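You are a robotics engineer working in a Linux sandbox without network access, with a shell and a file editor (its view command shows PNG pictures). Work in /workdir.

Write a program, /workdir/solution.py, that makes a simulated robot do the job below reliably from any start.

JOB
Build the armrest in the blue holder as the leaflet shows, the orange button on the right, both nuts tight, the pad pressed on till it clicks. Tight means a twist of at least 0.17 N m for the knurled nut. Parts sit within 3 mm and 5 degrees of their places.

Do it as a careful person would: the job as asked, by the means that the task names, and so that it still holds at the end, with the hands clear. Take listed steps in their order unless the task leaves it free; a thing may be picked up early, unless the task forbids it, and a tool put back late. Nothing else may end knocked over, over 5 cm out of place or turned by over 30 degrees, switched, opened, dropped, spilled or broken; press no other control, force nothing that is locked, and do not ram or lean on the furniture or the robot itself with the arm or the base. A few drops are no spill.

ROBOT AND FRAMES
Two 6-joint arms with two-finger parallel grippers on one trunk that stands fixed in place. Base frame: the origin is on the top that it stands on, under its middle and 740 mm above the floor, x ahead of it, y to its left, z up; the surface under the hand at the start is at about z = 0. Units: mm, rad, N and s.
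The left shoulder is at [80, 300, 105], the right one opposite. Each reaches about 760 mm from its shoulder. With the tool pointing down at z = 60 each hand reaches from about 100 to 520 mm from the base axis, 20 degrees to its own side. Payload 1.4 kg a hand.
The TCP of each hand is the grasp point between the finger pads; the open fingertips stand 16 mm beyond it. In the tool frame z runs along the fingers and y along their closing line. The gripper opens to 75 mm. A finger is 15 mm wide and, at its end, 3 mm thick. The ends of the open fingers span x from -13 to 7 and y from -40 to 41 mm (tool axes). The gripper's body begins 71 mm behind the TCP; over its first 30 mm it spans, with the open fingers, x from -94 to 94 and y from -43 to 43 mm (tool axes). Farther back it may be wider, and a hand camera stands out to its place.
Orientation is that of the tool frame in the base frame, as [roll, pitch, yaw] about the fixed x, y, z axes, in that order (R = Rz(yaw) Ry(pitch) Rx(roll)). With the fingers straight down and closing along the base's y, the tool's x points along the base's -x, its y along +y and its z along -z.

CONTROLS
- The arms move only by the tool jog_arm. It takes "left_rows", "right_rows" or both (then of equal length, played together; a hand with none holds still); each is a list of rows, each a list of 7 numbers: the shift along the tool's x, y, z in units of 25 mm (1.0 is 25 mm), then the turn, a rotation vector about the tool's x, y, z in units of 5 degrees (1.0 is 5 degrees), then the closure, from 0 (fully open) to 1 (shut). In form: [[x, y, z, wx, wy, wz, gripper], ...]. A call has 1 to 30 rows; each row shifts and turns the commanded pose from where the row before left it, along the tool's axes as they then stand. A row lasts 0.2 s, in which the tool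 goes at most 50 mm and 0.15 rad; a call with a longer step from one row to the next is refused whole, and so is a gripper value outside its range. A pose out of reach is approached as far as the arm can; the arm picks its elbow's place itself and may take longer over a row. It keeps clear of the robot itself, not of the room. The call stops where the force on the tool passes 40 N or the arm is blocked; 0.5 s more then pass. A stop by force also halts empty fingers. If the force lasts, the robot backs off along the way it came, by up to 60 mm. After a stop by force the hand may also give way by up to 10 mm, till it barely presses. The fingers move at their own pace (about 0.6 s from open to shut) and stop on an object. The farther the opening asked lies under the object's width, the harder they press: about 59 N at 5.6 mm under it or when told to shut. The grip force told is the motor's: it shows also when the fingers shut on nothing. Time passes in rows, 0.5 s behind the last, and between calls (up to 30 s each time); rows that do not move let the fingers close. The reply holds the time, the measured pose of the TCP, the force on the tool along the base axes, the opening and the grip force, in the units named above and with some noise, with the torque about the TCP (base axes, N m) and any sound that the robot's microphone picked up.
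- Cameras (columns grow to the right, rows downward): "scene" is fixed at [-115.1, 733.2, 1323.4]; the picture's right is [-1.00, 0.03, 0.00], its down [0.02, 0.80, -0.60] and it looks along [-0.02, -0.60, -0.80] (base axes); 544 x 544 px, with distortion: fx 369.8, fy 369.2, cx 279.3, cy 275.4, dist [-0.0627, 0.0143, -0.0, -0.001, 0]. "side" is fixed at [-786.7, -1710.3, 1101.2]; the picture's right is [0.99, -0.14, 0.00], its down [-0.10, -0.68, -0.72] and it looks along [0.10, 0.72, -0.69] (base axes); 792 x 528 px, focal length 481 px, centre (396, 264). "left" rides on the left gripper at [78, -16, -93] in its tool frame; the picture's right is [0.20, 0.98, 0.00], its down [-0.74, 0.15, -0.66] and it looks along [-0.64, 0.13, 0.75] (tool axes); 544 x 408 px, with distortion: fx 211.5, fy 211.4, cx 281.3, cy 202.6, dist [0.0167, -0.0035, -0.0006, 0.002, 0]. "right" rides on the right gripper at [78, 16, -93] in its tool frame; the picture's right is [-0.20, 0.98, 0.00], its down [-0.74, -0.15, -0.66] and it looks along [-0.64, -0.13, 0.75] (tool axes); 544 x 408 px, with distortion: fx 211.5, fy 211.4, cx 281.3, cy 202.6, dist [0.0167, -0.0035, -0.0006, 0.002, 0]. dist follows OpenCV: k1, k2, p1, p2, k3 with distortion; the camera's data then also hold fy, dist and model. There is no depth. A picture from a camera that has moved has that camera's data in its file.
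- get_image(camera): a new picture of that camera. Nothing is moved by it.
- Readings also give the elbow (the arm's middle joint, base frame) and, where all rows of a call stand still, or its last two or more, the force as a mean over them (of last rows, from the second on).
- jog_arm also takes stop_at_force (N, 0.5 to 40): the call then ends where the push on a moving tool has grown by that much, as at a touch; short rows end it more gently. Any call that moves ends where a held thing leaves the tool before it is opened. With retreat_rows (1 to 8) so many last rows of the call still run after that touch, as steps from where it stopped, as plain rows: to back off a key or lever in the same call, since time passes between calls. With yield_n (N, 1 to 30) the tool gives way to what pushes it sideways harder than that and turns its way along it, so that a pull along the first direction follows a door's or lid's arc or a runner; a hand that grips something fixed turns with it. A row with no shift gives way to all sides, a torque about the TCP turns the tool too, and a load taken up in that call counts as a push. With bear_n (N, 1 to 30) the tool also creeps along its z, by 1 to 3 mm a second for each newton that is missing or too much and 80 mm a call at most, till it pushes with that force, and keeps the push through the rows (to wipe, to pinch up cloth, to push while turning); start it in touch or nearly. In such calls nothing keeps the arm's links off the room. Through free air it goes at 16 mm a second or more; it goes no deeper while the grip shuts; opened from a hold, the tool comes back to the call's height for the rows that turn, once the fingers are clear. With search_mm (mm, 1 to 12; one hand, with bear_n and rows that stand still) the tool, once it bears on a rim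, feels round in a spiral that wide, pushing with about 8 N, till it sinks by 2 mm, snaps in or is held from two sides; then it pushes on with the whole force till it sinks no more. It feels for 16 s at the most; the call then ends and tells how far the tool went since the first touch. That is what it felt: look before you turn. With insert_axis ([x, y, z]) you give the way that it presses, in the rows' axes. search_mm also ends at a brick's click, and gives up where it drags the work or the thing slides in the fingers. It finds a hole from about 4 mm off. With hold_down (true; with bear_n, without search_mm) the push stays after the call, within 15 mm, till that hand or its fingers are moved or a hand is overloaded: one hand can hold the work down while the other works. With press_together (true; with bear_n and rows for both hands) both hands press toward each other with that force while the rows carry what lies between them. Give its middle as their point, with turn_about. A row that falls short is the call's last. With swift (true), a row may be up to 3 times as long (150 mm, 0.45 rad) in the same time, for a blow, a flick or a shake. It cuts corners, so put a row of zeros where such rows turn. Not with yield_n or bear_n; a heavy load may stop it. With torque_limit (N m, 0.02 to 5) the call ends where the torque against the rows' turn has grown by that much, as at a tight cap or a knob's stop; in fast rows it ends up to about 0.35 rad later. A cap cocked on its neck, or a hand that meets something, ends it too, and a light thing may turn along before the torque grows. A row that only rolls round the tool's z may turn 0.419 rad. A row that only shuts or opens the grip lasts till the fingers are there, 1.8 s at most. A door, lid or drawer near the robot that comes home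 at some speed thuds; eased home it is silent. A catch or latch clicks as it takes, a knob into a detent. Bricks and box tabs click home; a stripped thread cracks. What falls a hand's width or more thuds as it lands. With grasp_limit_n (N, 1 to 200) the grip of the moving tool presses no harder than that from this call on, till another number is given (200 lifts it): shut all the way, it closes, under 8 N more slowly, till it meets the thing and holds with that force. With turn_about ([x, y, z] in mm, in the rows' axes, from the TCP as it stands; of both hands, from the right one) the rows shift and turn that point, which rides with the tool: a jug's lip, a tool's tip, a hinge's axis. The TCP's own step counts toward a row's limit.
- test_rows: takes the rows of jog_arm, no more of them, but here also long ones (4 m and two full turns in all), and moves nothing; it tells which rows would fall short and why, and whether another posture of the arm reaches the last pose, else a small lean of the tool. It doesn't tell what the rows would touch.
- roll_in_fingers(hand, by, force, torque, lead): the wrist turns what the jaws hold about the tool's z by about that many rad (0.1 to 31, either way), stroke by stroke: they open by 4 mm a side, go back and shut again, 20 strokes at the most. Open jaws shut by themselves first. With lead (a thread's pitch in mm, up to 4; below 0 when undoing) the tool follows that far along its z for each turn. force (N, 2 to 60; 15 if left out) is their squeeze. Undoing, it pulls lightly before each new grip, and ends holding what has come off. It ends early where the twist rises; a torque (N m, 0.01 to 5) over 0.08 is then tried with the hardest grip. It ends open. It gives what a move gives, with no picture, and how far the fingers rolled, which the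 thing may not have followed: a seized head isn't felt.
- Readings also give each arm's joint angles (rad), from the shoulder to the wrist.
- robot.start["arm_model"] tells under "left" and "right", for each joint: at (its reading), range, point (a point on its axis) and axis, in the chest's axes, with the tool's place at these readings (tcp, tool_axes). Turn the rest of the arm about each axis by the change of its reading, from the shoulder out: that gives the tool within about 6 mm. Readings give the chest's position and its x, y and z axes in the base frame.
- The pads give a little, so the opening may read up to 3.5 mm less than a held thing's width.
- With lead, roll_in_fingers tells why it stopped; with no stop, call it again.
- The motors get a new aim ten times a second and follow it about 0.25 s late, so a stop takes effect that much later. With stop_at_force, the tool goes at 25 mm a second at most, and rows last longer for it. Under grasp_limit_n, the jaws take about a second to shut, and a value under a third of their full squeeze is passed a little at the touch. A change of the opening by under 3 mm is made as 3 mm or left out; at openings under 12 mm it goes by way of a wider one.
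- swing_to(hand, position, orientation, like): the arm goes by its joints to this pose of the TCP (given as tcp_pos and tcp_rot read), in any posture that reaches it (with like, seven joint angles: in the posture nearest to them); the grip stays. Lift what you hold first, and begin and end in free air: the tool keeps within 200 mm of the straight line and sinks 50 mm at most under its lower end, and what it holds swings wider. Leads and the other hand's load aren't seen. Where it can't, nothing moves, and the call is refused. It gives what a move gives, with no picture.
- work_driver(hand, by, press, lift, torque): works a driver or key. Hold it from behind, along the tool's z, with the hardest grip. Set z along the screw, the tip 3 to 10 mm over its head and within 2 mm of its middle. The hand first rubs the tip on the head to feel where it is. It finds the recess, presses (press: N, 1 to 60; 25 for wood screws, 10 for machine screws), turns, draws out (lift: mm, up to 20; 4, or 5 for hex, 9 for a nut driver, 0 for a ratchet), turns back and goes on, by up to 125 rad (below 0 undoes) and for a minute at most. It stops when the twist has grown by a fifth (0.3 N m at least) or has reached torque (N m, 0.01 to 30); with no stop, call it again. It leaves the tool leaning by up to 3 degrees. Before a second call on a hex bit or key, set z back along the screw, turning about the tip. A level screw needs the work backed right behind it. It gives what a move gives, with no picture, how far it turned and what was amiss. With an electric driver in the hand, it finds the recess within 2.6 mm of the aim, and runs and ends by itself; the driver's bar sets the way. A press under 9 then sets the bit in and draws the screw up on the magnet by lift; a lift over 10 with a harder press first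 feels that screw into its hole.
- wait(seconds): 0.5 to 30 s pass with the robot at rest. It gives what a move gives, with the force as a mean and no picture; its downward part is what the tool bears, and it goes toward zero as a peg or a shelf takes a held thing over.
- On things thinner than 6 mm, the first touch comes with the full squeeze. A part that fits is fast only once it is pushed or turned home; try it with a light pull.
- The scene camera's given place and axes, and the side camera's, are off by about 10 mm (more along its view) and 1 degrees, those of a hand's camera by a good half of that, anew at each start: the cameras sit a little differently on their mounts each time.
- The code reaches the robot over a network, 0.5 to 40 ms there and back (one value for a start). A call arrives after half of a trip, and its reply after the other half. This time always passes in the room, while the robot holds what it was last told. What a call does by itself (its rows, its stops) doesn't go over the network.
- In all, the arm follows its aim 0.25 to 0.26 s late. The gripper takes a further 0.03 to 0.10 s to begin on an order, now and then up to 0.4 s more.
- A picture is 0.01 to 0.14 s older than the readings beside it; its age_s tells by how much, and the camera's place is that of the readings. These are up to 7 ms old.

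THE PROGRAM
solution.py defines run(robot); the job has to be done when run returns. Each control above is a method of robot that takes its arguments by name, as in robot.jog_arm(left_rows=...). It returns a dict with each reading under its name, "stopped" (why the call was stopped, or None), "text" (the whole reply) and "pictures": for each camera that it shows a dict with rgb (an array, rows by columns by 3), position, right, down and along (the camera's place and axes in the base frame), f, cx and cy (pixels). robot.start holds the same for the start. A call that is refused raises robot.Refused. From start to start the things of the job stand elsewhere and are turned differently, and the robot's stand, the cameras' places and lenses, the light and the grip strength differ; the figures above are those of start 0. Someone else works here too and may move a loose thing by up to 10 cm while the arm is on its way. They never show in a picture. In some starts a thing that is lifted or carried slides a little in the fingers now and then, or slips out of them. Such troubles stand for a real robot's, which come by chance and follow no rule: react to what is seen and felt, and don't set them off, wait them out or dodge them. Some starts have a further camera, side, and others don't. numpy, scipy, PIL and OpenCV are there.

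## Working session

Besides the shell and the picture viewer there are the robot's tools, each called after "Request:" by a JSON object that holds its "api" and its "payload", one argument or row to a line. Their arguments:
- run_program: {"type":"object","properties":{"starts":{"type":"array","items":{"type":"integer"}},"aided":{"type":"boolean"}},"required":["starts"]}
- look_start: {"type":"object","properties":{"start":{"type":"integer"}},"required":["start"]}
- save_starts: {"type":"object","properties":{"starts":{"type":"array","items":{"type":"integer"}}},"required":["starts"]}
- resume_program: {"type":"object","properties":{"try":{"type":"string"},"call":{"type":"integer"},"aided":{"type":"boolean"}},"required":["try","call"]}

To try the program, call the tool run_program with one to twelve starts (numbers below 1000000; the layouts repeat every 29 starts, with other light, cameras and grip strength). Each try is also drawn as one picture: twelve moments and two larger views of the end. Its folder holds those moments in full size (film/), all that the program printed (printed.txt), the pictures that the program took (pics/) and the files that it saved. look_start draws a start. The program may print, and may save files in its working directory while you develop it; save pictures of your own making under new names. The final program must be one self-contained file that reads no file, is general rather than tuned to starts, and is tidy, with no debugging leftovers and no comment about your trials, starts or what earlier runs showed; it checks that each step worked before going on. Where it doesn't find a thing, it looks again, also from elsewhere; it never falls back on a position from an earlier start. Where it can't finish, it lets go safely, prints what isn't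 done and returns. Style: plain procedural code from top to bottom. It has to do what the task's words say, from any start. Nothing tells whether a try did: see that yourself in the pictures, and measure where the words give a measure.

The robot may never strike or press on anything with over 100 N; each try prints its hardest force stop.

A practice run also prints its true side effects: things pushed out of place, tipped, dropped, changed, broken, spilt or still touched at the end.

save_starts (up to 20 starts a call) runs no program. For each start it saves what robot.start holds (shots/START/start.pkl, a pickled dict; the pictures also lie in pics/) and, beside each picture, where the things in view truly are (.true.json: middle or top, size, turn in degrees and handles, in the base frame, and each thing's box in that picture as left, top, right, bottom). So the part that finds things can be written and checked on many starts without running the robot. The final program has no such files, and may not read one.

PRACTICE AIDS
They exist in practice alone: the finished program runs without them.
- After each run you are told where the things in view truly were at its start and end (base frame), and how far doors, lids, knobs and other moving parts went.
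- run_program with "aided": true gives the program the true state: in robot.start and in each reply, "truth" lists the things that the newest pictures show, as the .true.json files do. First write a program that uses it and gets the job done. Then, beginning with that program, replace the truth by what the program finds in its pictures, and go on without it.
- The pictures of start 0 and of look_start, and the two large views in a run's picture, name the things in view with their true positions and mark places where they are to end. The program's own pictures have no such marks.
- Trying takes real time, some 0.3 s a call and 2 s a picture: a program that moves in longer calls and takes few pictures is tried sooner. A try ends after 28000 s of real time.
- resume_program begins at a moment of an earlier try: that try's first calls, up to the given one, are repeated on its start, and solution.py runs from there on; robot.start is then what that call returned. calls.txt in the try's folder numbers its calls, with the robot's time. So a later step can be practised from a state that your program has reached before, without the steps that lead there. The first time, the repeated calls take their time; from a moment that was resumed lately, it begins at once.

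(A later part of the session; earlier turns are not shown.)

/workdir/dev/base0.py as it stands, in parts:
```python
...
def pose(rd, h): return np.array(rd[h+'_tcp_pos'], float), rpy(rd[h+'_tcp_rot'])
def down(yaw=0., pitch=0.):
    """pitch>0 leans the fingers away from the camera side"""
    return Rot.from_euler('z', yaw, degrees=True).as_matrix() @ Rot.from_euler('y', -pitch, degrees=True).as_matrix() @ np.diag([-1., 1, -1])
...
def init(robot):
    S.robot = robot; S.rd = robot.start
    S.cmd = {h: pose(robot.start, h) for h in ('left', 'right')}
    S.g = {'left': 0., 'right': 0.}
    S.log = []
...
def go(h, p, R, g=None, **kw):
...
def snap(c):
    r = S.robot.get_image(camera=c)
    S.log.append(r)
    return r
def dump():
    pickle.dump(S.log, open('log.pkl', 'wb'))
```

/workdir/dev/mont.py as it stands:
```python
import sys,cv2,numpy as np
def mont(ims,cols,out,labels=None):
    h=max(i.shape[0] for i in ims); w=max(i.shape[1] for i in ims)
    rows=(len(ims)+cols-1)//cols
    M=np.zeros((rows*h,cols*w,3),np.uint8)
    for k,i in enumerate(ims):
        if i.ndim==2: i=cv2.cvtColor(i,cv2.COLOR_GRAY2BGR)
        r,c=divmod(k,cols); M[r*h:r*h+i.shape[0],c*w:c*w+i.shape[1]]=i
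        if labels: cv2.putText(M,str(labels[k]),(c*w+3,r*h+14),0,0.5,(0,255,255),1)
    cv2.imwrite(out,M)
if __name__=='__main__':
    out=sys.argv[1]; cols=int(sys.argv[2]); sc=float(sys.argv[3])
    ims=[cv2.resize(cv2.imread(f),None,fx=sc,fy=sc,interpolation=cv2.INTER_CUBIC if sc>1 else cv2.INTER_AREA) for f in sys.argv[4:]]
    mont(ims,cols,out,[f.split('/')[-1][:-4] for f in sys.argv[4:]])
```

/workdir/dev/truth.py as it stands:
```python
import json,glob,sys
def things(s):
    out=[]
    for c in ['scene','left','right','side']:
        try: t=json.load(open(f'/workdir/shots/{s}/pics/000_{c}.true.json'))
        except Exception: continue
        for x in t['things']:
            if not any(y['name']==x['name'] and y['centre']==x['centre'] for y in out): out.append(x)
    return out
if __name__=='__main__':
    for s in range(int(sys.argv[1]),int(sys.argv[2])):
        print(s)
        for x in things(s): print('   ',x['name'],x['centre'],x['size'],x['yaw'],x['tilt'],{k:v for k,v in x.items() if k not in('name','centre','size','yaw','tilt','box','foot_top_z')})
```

Request:
{"api": "run_program", "payload": {
  "starts": [0],
  "aided": true
}}

```text
start 0: the program ran to its end; ended at 10 s after 14 calls; force stops 0; side effects: none; picture: runs/003_start0/film.png
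truly, at the start (base frame, mm): arm bracket middle [119.0, 5.0, 83.0], turned 143.0 degrees; guide sleeve middle [244.0, 309.0, 20.0], turned -43.0 degrees; arm column middle [459.0, 91.0, 68.0], turned 111.0 degrees; height button middle [197.0, -182.0, 19.0], turned 134.0 degrees; button spring middle [463.0, -51.0, 6.0], turned -73.0 degrees; head cover middle [330.0, -275.0, 13.0], turned -97.0 degrees; knurled nut middle [79.0, -160.0, 6.0], turned -83.0 degrees; knurled nut middle [168.0, -373.0, 6.0], turned 104.0 degrees; arm pad middle [432.0, -257.0, 16.0], turned -85.0 degrees; column stand middle [366.0, 300.0, 16.0], turned -90.0 degrees; fittings board middle [256.0, -230.0, 6.0], turned -90.0 degrees; leaflet middle [612.0, -284.0, 133.0], turned -92.0 degrees
truly, at the end (base frame, mm): arm bracket middle [119.0, 5.0, 83.0], turned 143.0 degrees; guide sleeve middle [244.0, 309.0, 20.0], turned -43.0 degrees; arm column middle [459.0, 91.0, 68.0], turned 111.0 degrees; height button middle [197.0, -182.0, 19.0], turned 134.0 degrees; head cover middle [330.0, -275.0, 13.0], turned -97.0 degrees; knurled nut middle [79.0, -160.0, 6.0], turned -83.0 degrees; knurled nut middle [168.0, -373.0, 6.0], turned 104.0 degrees; arm pad middle [432.0, -257.0, 16.0], turned -85.0 degrees; column stand middle [366.0, 300.0, 16.0], turned -90.0 degrees; leaflet middle [612.0, -284.0, 133.0], turned -92.0 degrees; fittings board middle [256.0, -230.0, 6.0], turned -90.0 degrees
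 0, 'foot_top_z': [0.0, 26.0]}, {'name': 'knurled nut', 'centre': [79.0, -160.0, 6.0], 'size': [23.0, 23.0, 11.0], 'yaw': -83.0, 'tilt': 0, 'foot_top_z': [0.0, 11.0]}, {'name': 'knurled nut', 'centre': [168.0, -373.0, 6.0], 'size': [23.0, 23.0, 11.0], 'yaw': 104.0, 'tilt': 0, 'foot_top_z': [0.0, 11.0]}, {'name': 'arm pad', 'centre': [432.0, -257.0, 16.0], 'size': [215.0, 58.0, 31.0], 'yaw': -85.0, 'tilt': 0, 'foot_top_z': [0.0, 31.0]}, {'name': 'column stand', 'centre': [366.0, 300.0, 16.0], 'size': [120.0, 70.0, 32.0], 'yaw': -90.0, 'tilt': 0, 'foot_top_z': [0.0, 32.0]}, {'name': 'fittings board', 'centre': [256.0, -230.0, 6.0], 'size': [210.0, 50.0, 12.0], 'yaw': -90.0, 'tilt': 0, 'foot_top_z': [0.0, 12.0]}, {'name': 'leaflet', 'centre': [612.0, -284.0, 133.0], 'size': [420.0, 193.0, 265.0], 'yaw': -92.0, 'tilt': 0, 'foot_top_z': [0.0, 265.0]}]
right go [ 330. -293.  220.] err [ 42.8   0.4 -62.7] [ 0.7  0.8 -0. ] None [3.2, -0.6, 0.8] [] 1.2
t: 1.2
left_tcp_pos: [397.8, 293.3, 112.9]
left_tcp_rot: [-3.126, -0.007, -3.136]
left_ft_force: [0.7, 0.1, 0.9]
left_ft_torque: [0.0, -0.02, -0.01]
left_width: 75.1
left_gripper_force: 0.0
left_joint angles: [0.01, 0.436, 0.0, 1.34, 1.372, 1.555, 0.016]
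left_elbow: [191.2, 299.1, 344.0]
right_tcp_pos: [372.8, -292.6, 157.3]
right_tcp_rot: [3.129, -0.014, 3.141]
right_ft_force: [3.2, -0.6, 0.8]
right_ft_torque: [0.06, -0.08, 0.02]
right_width: 75.1
right_gripper_force: 0.0
right_joint angles: [0.016, 0.356, 0.0, 1.279, 1.52, 1.559, 0.016]
right_elbow: [172.1, -298.0, 353.1]
right hand out of reach, approached as far as the arm can: row 3 (row 3: joint 4 at its end (1 is at the shoulder); short by 21.0 mm and 0.0 rad)
right joints allow a turn about the tool's z of: [2.094, -2.094]
chest position: [-0.1, -0.0, 105.0]
chest axes: [[1.0, 0.0, 0.0], [0.0, 1.0, 0.0], [0.0, 0.0, 1.0]]
taken dict_keys(['stopped', 'text', 'taken', 'truth', 'pictures'])
right go [ 450. -400.  260.] err [ 34.5  -1.3 -70. ] [ 1.1  4.3 -1.1] None [6.5, -0.8, 3.9] [] 3.3
right go [ 480. -400.  190.] err [ 31.5  -4.1 -54.3] [ 0.7  1.7 -0.3] None [-0.4, -0.1, 2.5] [] 4.4
right go [ 450. -290.  260.] err [ 43.5   1.8 -71.7] [0.4 1.2 1.8] None [0.5, -0.9, -4.3] [] 6.0
right go [ 480. -290.  190.] err [ 33.6   0.2 -57.8] [0.3 1.9 0.8] None [1.0, 0.0, 2.4] [] 7.1
right go [ 450. -180.  260.] err [ 44.1   1.3 -68. ] [0.5 0.7 1.7] None [1.0, -0.9, -3.3] [] 8.6
right go [ 480. -180.  190.] err [ 34.2   1.  -56. ] [0.  1.7 0.4] None [0.5, 0.8, 2.4] [] 9.7
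```

```bash
cd /workdir; ls -R runs/003_start0 | head -60; cat runs/003_start0/calls.txt; python3 - <<'E'
import cv2,glob,sys
sys.path.insert(0,'dev')
from mont import mont
fs=sorted(glob.glob('runs/003_start0/pics/*right.png'))
print(fs)
mont([cv2.rotate(cv2.imread(f),cv2.ROTATE_180) for f in fs],3,'view/a.png',fs)
E
```

```text
runs/003_start0:
calls.txt
film
film.png
log.pkl
pics
printed.txt
solution.py

runs/003_start0/film:
00_0s.png
01_0s.png
02_0s.png
03_6s.png
04_6s.png
05_6s.png
06_6s.png
07_6s.png
08_6s.png
09_10s.png
10_10s.png
11_10s.png

runs/003_start0/pics:
000_left.json
000_left.png
000_right.json
000_right.png
000_scene.json
000_scene.png
000_side.json
000_side.png
002_right.json
002_right.png
004_right.json
004_right.png
006_right.json
006_right.png
009_right.json
009_right.png
011_right.json
011_right.png
013_right.json
013_right.png
015_right.json
015_right.png
1 1.2 s jog_arm
2 1.2 s get_image
3 3.3 s jog_arm
4 3.3 s get_image
5 4.4 s jog_arm
6 4.4 s get_image
7 6.0 s jog_arm
8 6.0 s get_image
9 7.1 s jog_arm
10 7.1 s get_image
11 8.6 s jog_arm
12 8.6 s get_image
13 9.7 s jog_arm
14 9.7 s get_image
['runs/003_start0/pics/000_right.png', 'runs/003_start0/pics/002_right.png', 'runs/003_start0/pics/004_right.png', 'runs/003_start0/pics/006_right.png', 'runs/003_start0/pics/009_right.png', 'runs/003_start0/pics/011_right.png', 'runs/003_start0/pics/013_right.png', 'runs/003_start0/pics/015_right.png']
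```

View /workdir/view/a.png

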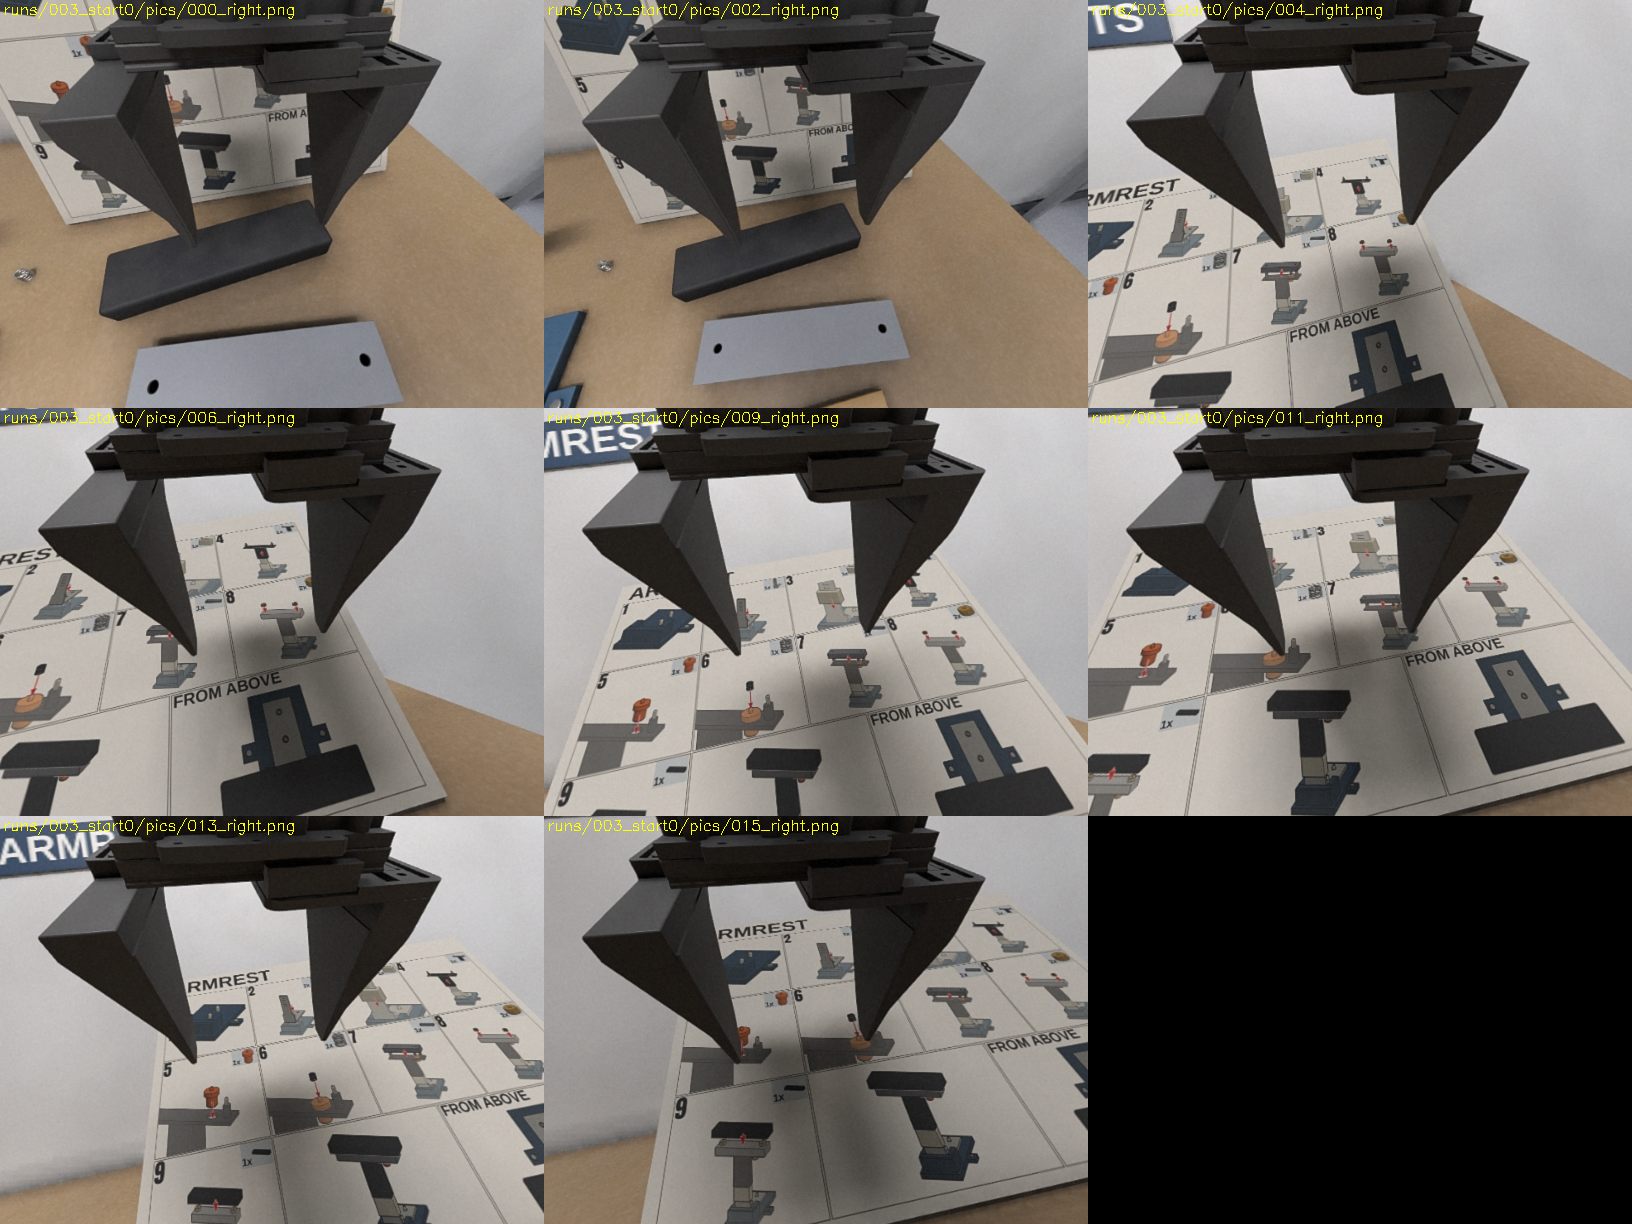

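```bash
cd /workdir; cat > dev/k0.py <<'E'
import pickle,numpy as np
from scipy.spatial.transform import Rotation as Rot
np.set_printoptions(precision=3,suppress=True,linewidth=160)
for s in (0,1,15,24):
  d=pickle.load(open(f'shots/{s}/start.pkl','rb'))
  for h in ('left','right'):
    m=d['arm_model'][h]
    P=np.array(m['point']);A=np.array(m['axis']);t=np.array(m['tcp']);T=np.array(m['tool_axes']).T
    q=np.array(m['at'])
    tgt=np.array([0,0,0,0,0,np.pi/2,0])
    for j in range(7):
        if j==2: continue
        R=Rot.from_rotvec(A[j]/np.linalg.norm(A[j])*(tgt[j]-q[j])).as_matrix()
        for k in range(j+1,7):
            P[k]=P[j]+R@(P[k]-P[j]);A[k]=R@A[k]
        t=P[j]+R@(t-P[j]);T=R@T
    print(s,h,P.round(1).tolist(),'\n',A.round(3).tolist(),t,T.round(3).tolist(),m['range'])
E
python3 dev/k0.py
```

```text
0 left [[60.0, 300.0, -40.9], [80.0, 300.0, -0.0], [80.0, 300.0, -0.0], [80.0, 300.0, 264.1], [20.0, 299.9, 509.1], [-19.5, 300.0, 583.0], [20.1, 300.0, 618.4]] 
 [[0.0, 0.0, -1.0], [-0.0, 1.0, 0.0], [0.0, 0.0, 0.0], [-0.0, 1.0, 0.0], [-0.0, 1.0, 0.0], [-1.0, -0.0, 0.0], [-0.0, -0.0, -1.0]] [ 63.991 299.978 749.406] [[1.0, -0.0, 0.0], [0.0, 1.0, 0.0], [-0.0, -0.0, 1.0]] [[-2.58309, 3.01942], [-1.53589, 2.05949], [0.0, 0.0], [0.03491, 3.05433], [-1.53589, 1.53589], [0.03491, 3.10669], [-2.05949, 2.05949]]
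0 right [[60.0, -300.0, -40.9], [80.0, -299.9, -0.0], [80.0, -299.9, -0.0], [80.0, -299.9, 264.1], [20.0, -300.0, 509.1], [-19.5, -300.0, 583.2], [20.0, -300.0, 618.4]] 
 [[0.0, 0.0, 1.0], [0.0, 1.0, 0.0], [0.0, 0.0, 0.0], [0.0, 1.0, 0.0], [0.0, 1.0, 0.0], [1.0, -0.0, -0.0], [-0.0, 0.0, 1.0]] [  64.002 -300.011  749.454] [[1.0, 0.0, -0.0], [-0.0, 1.0, 0.0], [-0.0, -0.0, 1.0]] [[-2.58309, 3.01942], [-1.53589, 2.05949], [0.0, 0.0], [0.03491, 3.05433], [-1.53589, 1.53589], [0.03491, 3.10669], [-2.05949, 2.05949]]
1 left [[60.0, 300.0, -40.9], [80.0, 300.0, -0.0], [80.0, 300.0, -0.0], [80.0, 300.0, 264.0], [20.0, 300.0, 509.0], [-19.5, 300.0, 582.9], [20.0, 300.0, 618.2]] 
 [[0.0, 0.0, -1.0], [-0.0, 1.0, 0.0], [0.0, 0.0, 0.0], [-0.0, 1.0, 0.0], [-0.0, 1.0, -0.0], [-1.0, -0.0, 0.0], [-0.0, 0.0, -1.0]] [ 63.963 299.958 749.249] [[1.0, 0.0, 0.0], [-0.0, 1.0, -0.0], [-0.0, 0.0, 1.0]] [[-2.58309, 3.01942], [-1.53589, 2.05949], [0.0, 0.0], [0.03491, 3.05433], [-1.53589, 1.53589], [0.03491, 3.10669], [-2.05949, 2.05949]]
1 right [[60.0, -300.0, -40.9], [80.0, -300.0, 0.0], [80.0, -300.0, 0.0], [80.0, -300.0, 264.0], [20.0, -300.0, 509.0], [-19.5, -300.0, 583.0], [20.0, -300.0, 618.3]] 
 [[0.0, 0.0, 1.0], [0.0, 1.0, 0.0], [0.0, 0.0, 0.0], [0.0, 1.0, -0.0], [0.0, 1.0, -0.0], [1.0, -0.0, -0.0], [0.0, -0.0, 1.0]] [  63.914 -300.009  749.284] [[1.0, 0.0, 0.0], [-0.0, 1.0, -0.0], [-0.0, 0.0, 1.0]] [[-2.58309, 3.01942], [-1.53589, 2.05949], [0.0, 0.0], [0.03491, 3.05433], [-1.53589, 1.53589], [0.03491, 3.10669], [-2.05949, 2.05949]]
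15 left [[60.0, 300.0, -40.9], [80.0, 300.0, 0.0], [80.0, 300.0, 0.0], [80.0, 300.0, 264.1], [20.1, 300.0, 509.1], [-19.4, 299.9, 583.1], [20.1, 300.0, 618.4]] 
 [[0.0, 0.0, -1.0], [-0.0, 1.0, 0.0], [0.0, 0.0, 0.0], [-0.0, 1.0, -0.0], [-0.0, 1.0, -0.0], [-1.0, -0.0, 0.0], [-0.0, -0.0, -1.0]] [ 64.081 299.99  749.335] [[1.0, -0.0, 0.0], [0.0, 1.0, 0.0], [-0.0, -0.0, 1.0]] [[-2.58309, 3.01942], [-1.53589, 2.05949], [0.0, 0.0], [0.03491, 3.05433], [-1.53589, 1.53589], [0.03491, 3.10669], [-2.05949, 2.05949]]
15 right [[60.0, -300.0, -40.9], [80.0, -300.0, -0.0], [80.0, -300.0, -0.0], [80.0, -300.0, 264.0], [19.9, -300.0, 509.0], [-19.5, -300.0, 583.1], [20.0, -300.0, 618.4]] 
 [[0.0, 0.0, 1.0], [-0.0, 1.0, 0.0], [0.0, 0.0, 0.0], [-0.0, 1.0, 0.0], [-0.0, 1.0, 0.0], [1.0, 0.0, 0.0], [-0.0, 0.0, 1.0]] [  63.959 -299.943  749.338] [[1.0, -0.0, -0.0], [0.0, 1.0, 0.0], [0.0, -0.0, 1.0]] [[-2.58309, 3.01942], [-1.53589, 2.05949], [0.0, 0.0], [0.03491, 3.05433], [-1.53589, 1.53589], [0.03491, 3.10669], [-2.05949, 2.05949]]
24 left [[60.0, 300.0, -40.9], [80.0, 300.0, 0.0], [80.0, 300.0, 0.0], [80.0, 299.9, 264.0], [19.9, 299.9, 509.0], [-19.6, 300.0, 583.1], [20.0, 300.0, 618.3]] 
 [[0.0, 0.0, -1.0], [0.0, 1.0, 0.0], [0.0, 0.0, 0.0], [0.0, 1.0, 0.0], [0.0, 1.0, -0.0], [-1.0, 0.0, -0.0], [0.0, -0.0, -1.0]] [ 63.947 299.956 749.381] [[1.0, 0.0, -0.0], [-0.0, 1.0, 0.0], [0.0, -0.0, 1.0]] [[-2.58309, 3.01942], [-1.53589, 2.05949], [0.0, 0.0], [0.03491, 3.05433], [-1.53589, 1.53589], [0.03491, 3.10669], [-2.05949, 2.05949]]
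24 right [[60.0, -300.0, -40.9], [80.0, -300.0, 0.0], [80.0, -300.0, 0.0], [80.0, -300.0, 264.1], [20.0, -300.0, 509.1], [-19.5, -300.0, 583.0], [20.1, -300.0, 618.3]] 
 [[0.0, 0.0, 1.0], [0.0, 1.0, 0.0], [0.0, 0.0, 0.0], [0.0, 1.0, -0.0], [0.0, 1.0, 0.0], [1.0, -0.0, -0.0], [-0.0, 0.0, 1.0]] [  64.12  -300.009  749.345] [[1.0, 0.0, -0.0], [-0.0, 1.0, 0.0], [0.0, -0.0, 1.0]] [[-2.58309, 3.01942], [-1.53589, 2.05949], [0.0, 0.0], [0.03491, 3.05433], [-1.53589, 1.53589], [0.03491, 3.10669], [-2.05949, 2.05949]]
```

```bash
cd /workdir; cat > dev/kin.py <<'E'
import numpy as np
from scipy.spatial.transform import Rotation as Rot
SIDE = {'left': -1, 'right': 1}
Q_LO = np.array([-2.583, -1.535, 0.035, -1.535, 0.035, -2.059])
Q_HI = np.array([3.019, 2.059, 3.054, 1.535, 3.106, 2.059])
def rx(a): c, s = np.cos(a), np.sin(a); return np.array([[1, 0, 0], [0, c, -s], [0, s, c]])
def ry(a): c, s = np.cos(a), np.sin(a); return np.array([[c, 0, s], [0, 1, 0], [-s, 0, c]])
def rz(a): c, s = np.cos(a), np.sin(a); return np.array([[c, -s, 0], [s, c, 0], [0, 0, 1]])
def chain(h, q):
    s = SIDE[h]
    R = rz(s * q[0]); sh = np.array([60., -300 * s, 105]) + R @ [20, 0, 0]
    R = R @ ry(q[1]); el = sh + R @ [0, 0, 264]
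    R = R @ ry(q[2]); wr = el + R @ [-60, 0, 245]
    R = R @ ry(q[3]); w = wr + R @ [0, 0, 74]
    R = R @ rx(s * (q[4] - np.pi / 2)) @ rz(s * q[5])
    return sh, el, wr, w, w + R @ [44, 0, 166.35], R
def fk(h, q): return chain(h, q)[4:]
def ik(h, p, R):
    s = SIDE[h]
    w = np.asarray(p) - R @ [44, 0, 166.35] - [60., -300 * s, 105]
    az = np.arctan2(w[1], w[0])
    M = rz(-az) @ R
    b = -np.arcsin(np.clip(M[1, 2], -1, 1)); a = np.arctan2(M[0, 2], M[2, 2]); c = np.arctan2(M[1, 0], M[1, 1])
    if a < -1: a += 2 * np.pi
    r = np.hypot(w[0], w[1]) - 20 - 74 * np.sin(a); z = w[2] - 74 * np.cos(a)
    L = np.hypot(60, 245); k = (r * r + z * z - 264 ** 2 - L * L) / (2 * 264 * L)
    if abs(k) > 1: return None
    e = np.arccos(k)
    q2 = np.arctan2(r, z) - np.arctan2(L * np.sin(e), 264 + L * np.cos(e)); q3 = e + np.arctan2(60, 245)
    return np.array([s * az, q2, q3, a - q2 - q3, s * b + np.pi / 2, s * c])
def margin(h, p, R):
    q = ik(h, p, R)
    return -9 if q is None else min((q - Q_LO).min(), (Q_HI - q).min())
E
cat dev/kin.py dev/base0.py > dev/b.py; cd dev; python3 - <<'E'
from b import *
d=pickle.load(open('../shots/0/start.pkl','rb'))
for h in SIDE: print(ik(h,*pose(d,h)),d[h+'_joint angles'])
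for pt in (0,10,20,30,45,60,90):
    print(pt,[ (x,max([z for z in range(0,700,2) if margin('right',[x,-300,z],down(0,pt))>0.0] or [-1]),min([z for z in range(0,700,2) if margin('right',[x,-300,z],down(0,pt))>0.0] or [-1])) for x in range(100,700,50)])
for y in (-400,-290,-180):
  for x,z,pt in ((540,240,75),(520,170,75),(490,100,60),(560,290,80)): print(margin('right',[x,y,z],down(0,pt)))
E
```

```text
[0.00916184 0.4354753  1.34156849 1.37130233 1.55509533 0.01575605] [0.009, 0.436, 0.0, 1.34, 1.372, 1.555, 0.016]
[0.011502   0.45268276 1.28666995 1.42104773 1.55791834 0.01509318] [0.01, 0.452, 0.0, 1.286, 1.421, 1.559, 0.016]
0 [(100, 106, 0), (150, 142, 0), (200, 166, 0), (250, 176, 0), (300, 178, 0), (350, 170, 0), (400, 152, 0), (450, 120, 0), (500, 66, 0), (550, -1, -1), (600, -1, -1), (650, -1, -1)]
10 [(100, 110, 0), (150, 160, 0), (200, 192, 0), (250, 210, 0), (300, 216, 0), (350, 214, 0), (400, 202, 0), (450, 178, 0), (500, 140, 0), (550, 68, 0), (600, -1, -1), (650, -1, -1)]
20 [(100, 116, 0), (150, 184, 0), (200, 222, 0), (250, 246, 0), (300, 258, 0), (350, 260, 0), (400, 252, 0), (450, 234, 0), (500, 202, 0), (550, 150, 0), (600, 56, 0), (650, -1, -1)]
30 [(100, -1, -1), (150, 214, 0), (200, 258, 0), (250, 286, 0), (300, 300, 0), (350, 306, 0), (400, 300, 0), (450, 286, 0), (500, 260, 0), (550, 214, 0), (600, 148, 0), (650, 42, 0)]
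45 [(100, -1, -1), (150, 278, 74), (200, 326, 0), (250, 354, 0), (300, 372, 0), (350, 378, 0), (400, 374, 0), (450, 360, 0), (500, 336, 0), (550, 298, 0), (600, 252, 0), (650, 186, 0)]
60 [(100, -1, -1), (150, -1, -1), (200, 406, 114), (250, 432, 32), (300, 446, 26), (350, 450, 0), (400, 444, 0), (450, 428, 0), (500, 406, 0), (550, 376, 0), (600, 340, 0), (650, 290, 0)]
90 [(100, -1, -1), (150, -1, -1), (200, -1, -1), (250, 572, 234), (300, 576, 144), (350, 576, 142), (400, 570, 92), (450, 560, 76), (500, 544, 58), (550, 522, 28), (600, 494, 0), (650, 458, 0)]
1.1615195397381848
0.8669969854330231
0.8455850474407107
1.2571692643436454
1.1032664775793024
0.8058785051372248
0.77875582521974
1.2630354077863188
1.1875623464222373
0.894013526641416
0.875005796671465
1.204697839517212
```

```bash
cd /workdir; cat dev/kin.py dev/base0.py > solution.py; cat >> solution.py <<'E'
def run(robot):
    init(robot)
    go('right', [400, -293, 200], down(0,30))
    for x, z, pt in ((595, 265, 75), (560,190,75), (520, 115, 70)):
        for y in (-450, -350, -250, -150):
            go('right', [x, y, z], down(0, pt))
            robot.wait(seconds=0.5)
            snap('right')
    dump()
E
```

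```text
(no output)
```

Request:
{"api": "run_program", "payload": {
  "starts": [0]
}}

```text
start 0: the program ran to its end; ended at 33 s after 37 calls; force stops 0; side effects: none; picture: runs/004_start0/film.png
truly, at the start (base frame, mm): arm bracket middle [119.0, 5.0, 83.0], turned 143.0 degrees; guide sleeve middle [244.0, 309.0, 20.0], turned -43.0 degrees; arm column middle [459.0, 91.0, 68.0], turned 111.0 degrees; height button middle [197.0, -182.0, 19.0], turned 134.0 degrees; button spring middle [463.0, -51.0, 6.0], turned -73.0 degrees; head cover middle [330.0, -275.0, 13.0], turned -97.0 degrees; knurled nut middle [79.0, -160.0, 6.0], turned -83.0 degrees; knurled nut middle [168.0, -373.0, 6.0], turned 104.0 degrees; arm pad middle [432.0, -257.0, 16.0], turned -85.0 degrees; column stand middle [366.0, 300.0, 16.0], turned -90.0 degrees; fittings board middle [256.0, -230.0, 6.0], turned -90.0 degrees; leaflet middle [612.0, -284.0, 133.0], turned -92.0 degrees
truly, at the end (base frame, mm): arm bracket middle [119.0, 5.0, 83.0], turned 143.0 degrees; guide sleeve middle [244.0, 309.0, 20.0], turned -43.0 degrees; arm column middle [459.0, 91.0, 68.0], turned 111.0 degrees; height button middle [197.0, -182.0, 19.0], turned 134.0 degrees; head cover middle [330.0, -275.0, 13.0], turned -97.0 degrees; knurled nut middle [79.0, -160.0, 6.0], turned -83.0 degrees; knurled nut middle [168.0, -373.0, 6.0], turned 104.0 degrees; arm pad middle [432.0, -257.0, 16.0], turned -85.0 degrees; column stand middle [366.0, 300.0, 16.0], turned -90.0 degrees; leaflet middle [612.0, -284.0, 133.0], turned -92.0 degrees; fittings board middle [256.0, -230.0, 6.0], turned -90.0 degrees
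right go [ 400. -293.  200.] err [-4.5 -0.4 -1. ] [0.4 1.6 0.1] None [3.9, -2.1, 3.8] [] 1.6
right go [ 595. -450.  265.] err [ -9.2   1.8 -10.5] [-0.1  3.  -0.9] None [-5.6, 2.9, -3.0] [] 3.9
right go [ 595. -350.  265.] err [ 3.2  1.2 -9.5] [-0.2  1.6  1.5] None [6.4, -1.2, 3.2] [] 6.2
right go [ 595. -250.  265.] err [  1.8   3.3 -10.8] [-0.6  1.7  1.6] None [3.2, -0.2, 1.4] [] 8.5
right go [ 595. -150.  265.] err [-2.7 -0.1  3.2] [-0.1 -0.8  1.4] None [-7.3, -3.5, -4.1] [] 10.9
right go [ 560. -450.  190.] err [-1.9 -1.4  5.4] [ 0.3  0.2 -1.8] None [-0.5, 0.1, 1.8] [] 14.6
right go [ 560. -350.  190.] err [ 3.5  1.1 -8.3] [-0.2  1.4  1.6] None [6.8, -1.2, 2.1] [] 16.9
right go [ 560. -250.  190.] err [ 0.8  3.1 -9.3] [-0.6  1.5  1.6] None [2.8, -0.5, 0.1] [] 19.2
right go [ 560. -150.  190.] err [-3.6  1.6  2.7] [-0.1 -0.7  1.6] None [-6.0, -3.2, -2.1] [] 21.6
right go [ 520. -450.  115.] err [-5.  -0.5 -2.9] [ 0.4  0.5 -1.1] None [-5.7, 3.8, -2.0] [] 25.5
right go [ 520. -350.  115.] err [ 2.   2.  -7.5] [-0.   1.3  1.6] None [5.4, -0.5, 0.5] [] 27.8
right go [ 520. -250.  115.] err [ 0.5  2.6 -8.1] [-0.4  1.4  1.7] None [3.8, -0.4, 0.3] [] 30.1
right go [ 520. -150.  115.] err [-3.3  0.9  2.9] [ 0.2 -1.   1.6] None [-5.2, -3.0, -0.6] [] 32.4
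```

```bash
cd /workdir; cat > dev/cam.py <<'E'
import numpy as np, cv2
def cam_axes(c): return np.array([c['right'], c['down'], c['along']], float)
def project(c, P):
    X = (np.asarray(P, float) - c['position']) @ cam_axes(c).T
    z = np.maximum(X[..., 2], 1e-3); x = X[..., 0] / z; y = X[..., 1] / z
    k1, k2, p1, p2, k3 = c.get('dist', np.zeros(5))
    r2 = x * x + y * y; r2c = np.minimum(r2, 3.); g = 1 + r2c * (k1 + r2c * (k2 + r2c * k3))
    xd = x * g + 2 * p1 * x * y + p2 * (r2 + 2 * x * x); yd = y * g + p1 * (r2 + 2 * y * y) + 2 * p2 * x * y
    return np.stack([c['cx'] + c['f'] * xd, c['cy'] + c.get('fy', c['f']) * yd], -1)
def rectify(c, o, u, v, w, h, s):
    a, b = np.meshgrid(np.arange(int(w / s)) * s, np.arange(int(h / s)) * s)
    uv = project(c, np.array(o) + a[..., None] * np.array(u) + b[..., None] * np.array(v)).astype(np.float32)
    return cv2.remap(c['rgb'][..., ::-1], uv[..., 0], uv[..., 1], cv2.INTER_CUBIC)
E
cd dev; python3 - <<'E'
import pickle
from cam import *
from mont import mont
L=pickle.load(open('../runs/004_start0/log.pkl','rb'))
ims=[cv2.rotate(r['pictures']['right']['rgb'][:260,:,::-1],cv2.ROTATE_180) for r in L]
ims=[cv2.resize(i,None,fx=1.7,fy=1.7,interpolation=cv2.INTER_CUBIC) for i in ims]
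mont([ims[k] for k in (3,2,1,0,7,6,5,4)],2,'../view/a.png')
mont([ims[k] for k in (11,10,9,8)],2,'../view/b.png')
E
```

```text
(no output)
```

View /workdir/view/a.png

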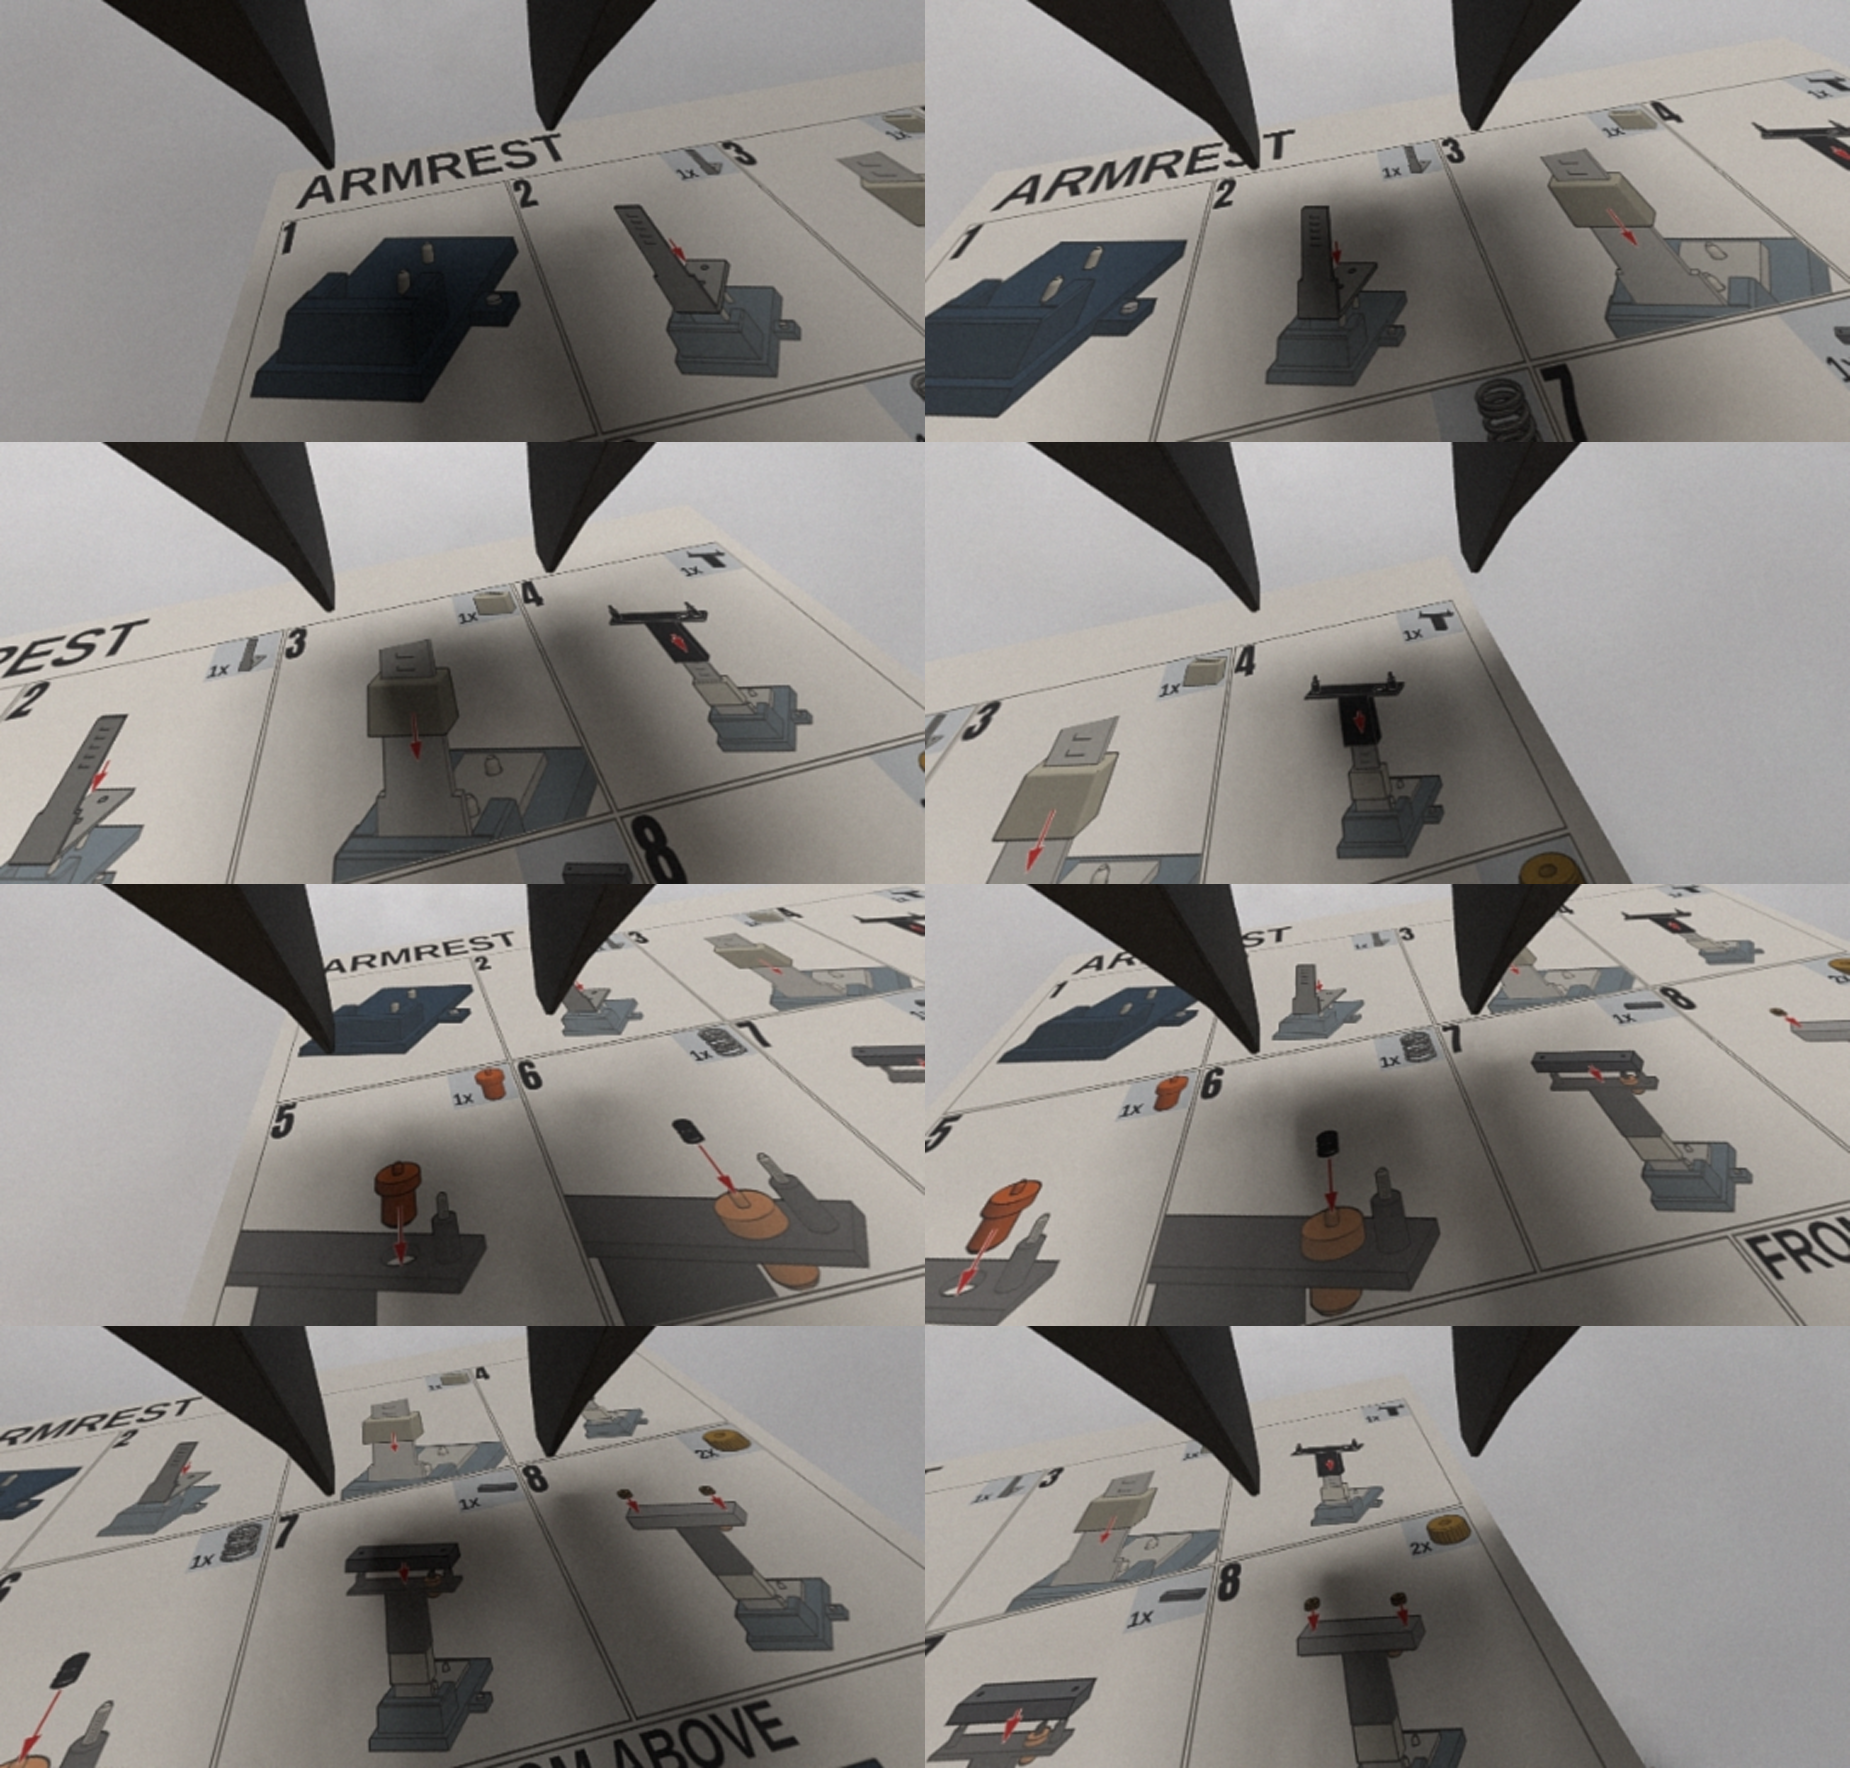

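View /workdir/view/b.png

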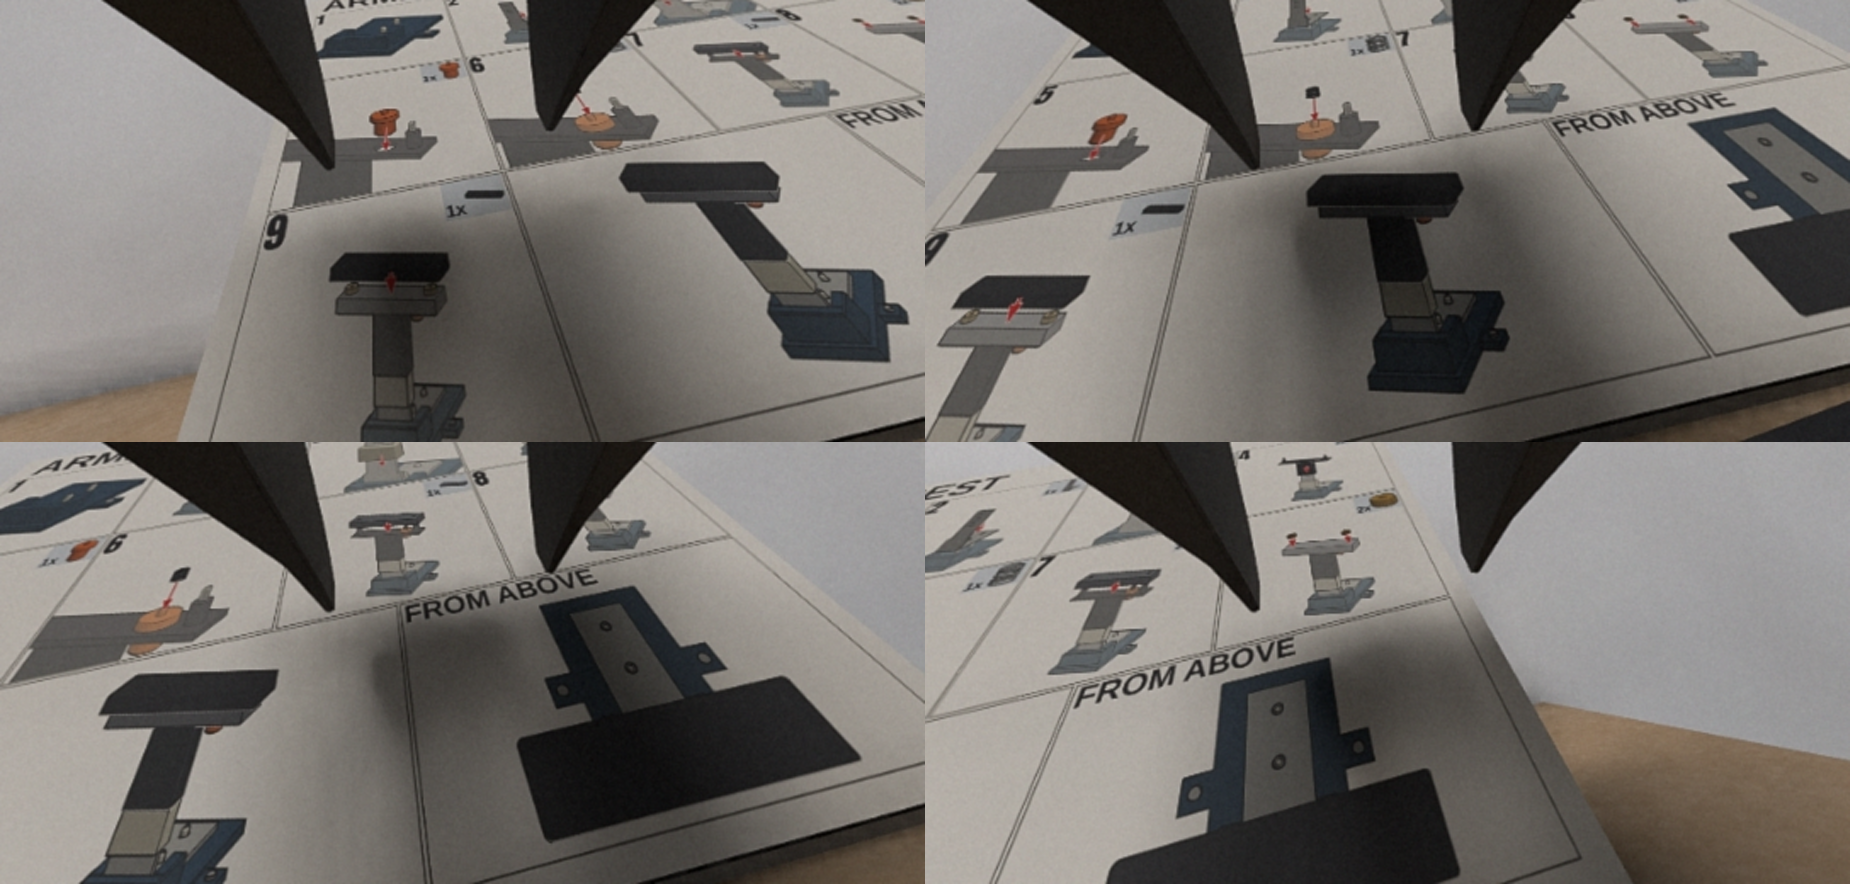

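```bash
cd /workdir/dev; cat > lay.py <<'E'
import pickle,numpy as np
from cam import *
from truth import things
from mont import mont
ims=[]
for s in range(29):
    d=pickle.load(open(f'../shots/{s}/start.pkl','rb'))
    sc=2.2
    im=rectify(d['pictures']['scene'],[750,650,8],[0,-1,0],[-1,0,0],1300,850,sc)
    px=lambda p:(int((650-p[1])/sc),int((750-p[0])/sc))
    T=things(s)+[t for t in things(s+29) if s+29<40 and not any(t['centre']==u['centre'] for u in things(s))]
    for t in T:
        a=np.radians(t['yaw']);R=np.array([[np.cos(a),-np.sin(a)],[np.sin(a),np.cos(a)]])
        sz=np.array(t['size'][:2])/2
        if t['name']=='arm column' and t['tilt']>45: sz[1]=67
        P=np.array([px(np.array(t['centre'][:2])+R@(sz*k)) for k in ([1,1],[1,-1],[-1,-1],[-1,1])])
        col={'arm bracket':(255,255,255),'guide sleeve':(0,255,255),'arm column':(255,0,255),'height button':(0,128,255),'button spring':(0,255,0),'knurled nut':(0,0,255)}.get(t['name'],(255,200,100))
        cv2.polylines(im,[P],True,col,1)
        if t['tilt']: cv2.putText(im,str(t['tilt']),px(t['centre']),0,.4,col,1)
    for y in (300,-300): cv2.circle(im,px((60,y)),4,(0,255,0),-1)
    ims.append(im)
mont(ims[:15],3,'../view/a.png',list(range(15)))
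mont(ims[15:],3,'../view/b.png',list(range(15,29)))
for n in ('arm bracket','guide sleeve','arm column','height button','button spring','head cover','knurled nut','arm pad'):
    print(n,[(s,*map(int,t['centre']),t['tilt']) for s in range(40) for t in things(s) if t['name']==n and (t['tilt'] or t['foot_top_z'][0]>0.5 or n=='button spring')])
E
python3 lay.py
```

```text
arm bracket []
guide sleeve []
arm column [(2, 227, 330, 18, 86), (5, 221, 478, 80, 0), (7, 598, 311, 18, 86), (11, 585, 395, 18, 86), (12, 294, 125, 18, 86), (13, 564, 459, 18, 86), (18, 339, -64, 18, 86), (23, 343, -20, 80, 0), (31, 227, 330, 18, 86), (34, 221, 478, 80, 0), (36, 598, 311, 18, 86)]
height button [(6, 172, 122, 27, 0), (8, 245, -162, 27, 0), (14, 249, -86, 27, 0), (15, 234, -52, 27, 0), (24, 350, -258, 13, 79), (35, 172, 122, 27, 0), (37, 245, -162, 27, 0)]
button spring [(0, 463, -51, 6, 0), (4, 432, -86, 6, 0), (7, 493, 136, 6, 0), (14, 459, 114, 6, 0), (18, 395, -286, 6, 0), (23, 366, 120, 6, 0), (24, 366, -192, 6, 0), (29, 463, -51, 6, 0), (33, 432, -86, 6, 0), (36, 493, 136, 6, 0)]
head cover []
knurled nut [(3, 276, -98, 14, 0), (4, 259, -371, 11, 34), (6, 187, 9, 12, 42), (14, 216, -152, 14, 0), (15, 215, -182, 14, 0), (31, 190, -309, 14, 0), (32, 276, -98, 14, 0), (33, 259, -371, 11, 34), (35, 187, 9, 12, 42)]
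arm pad []
```

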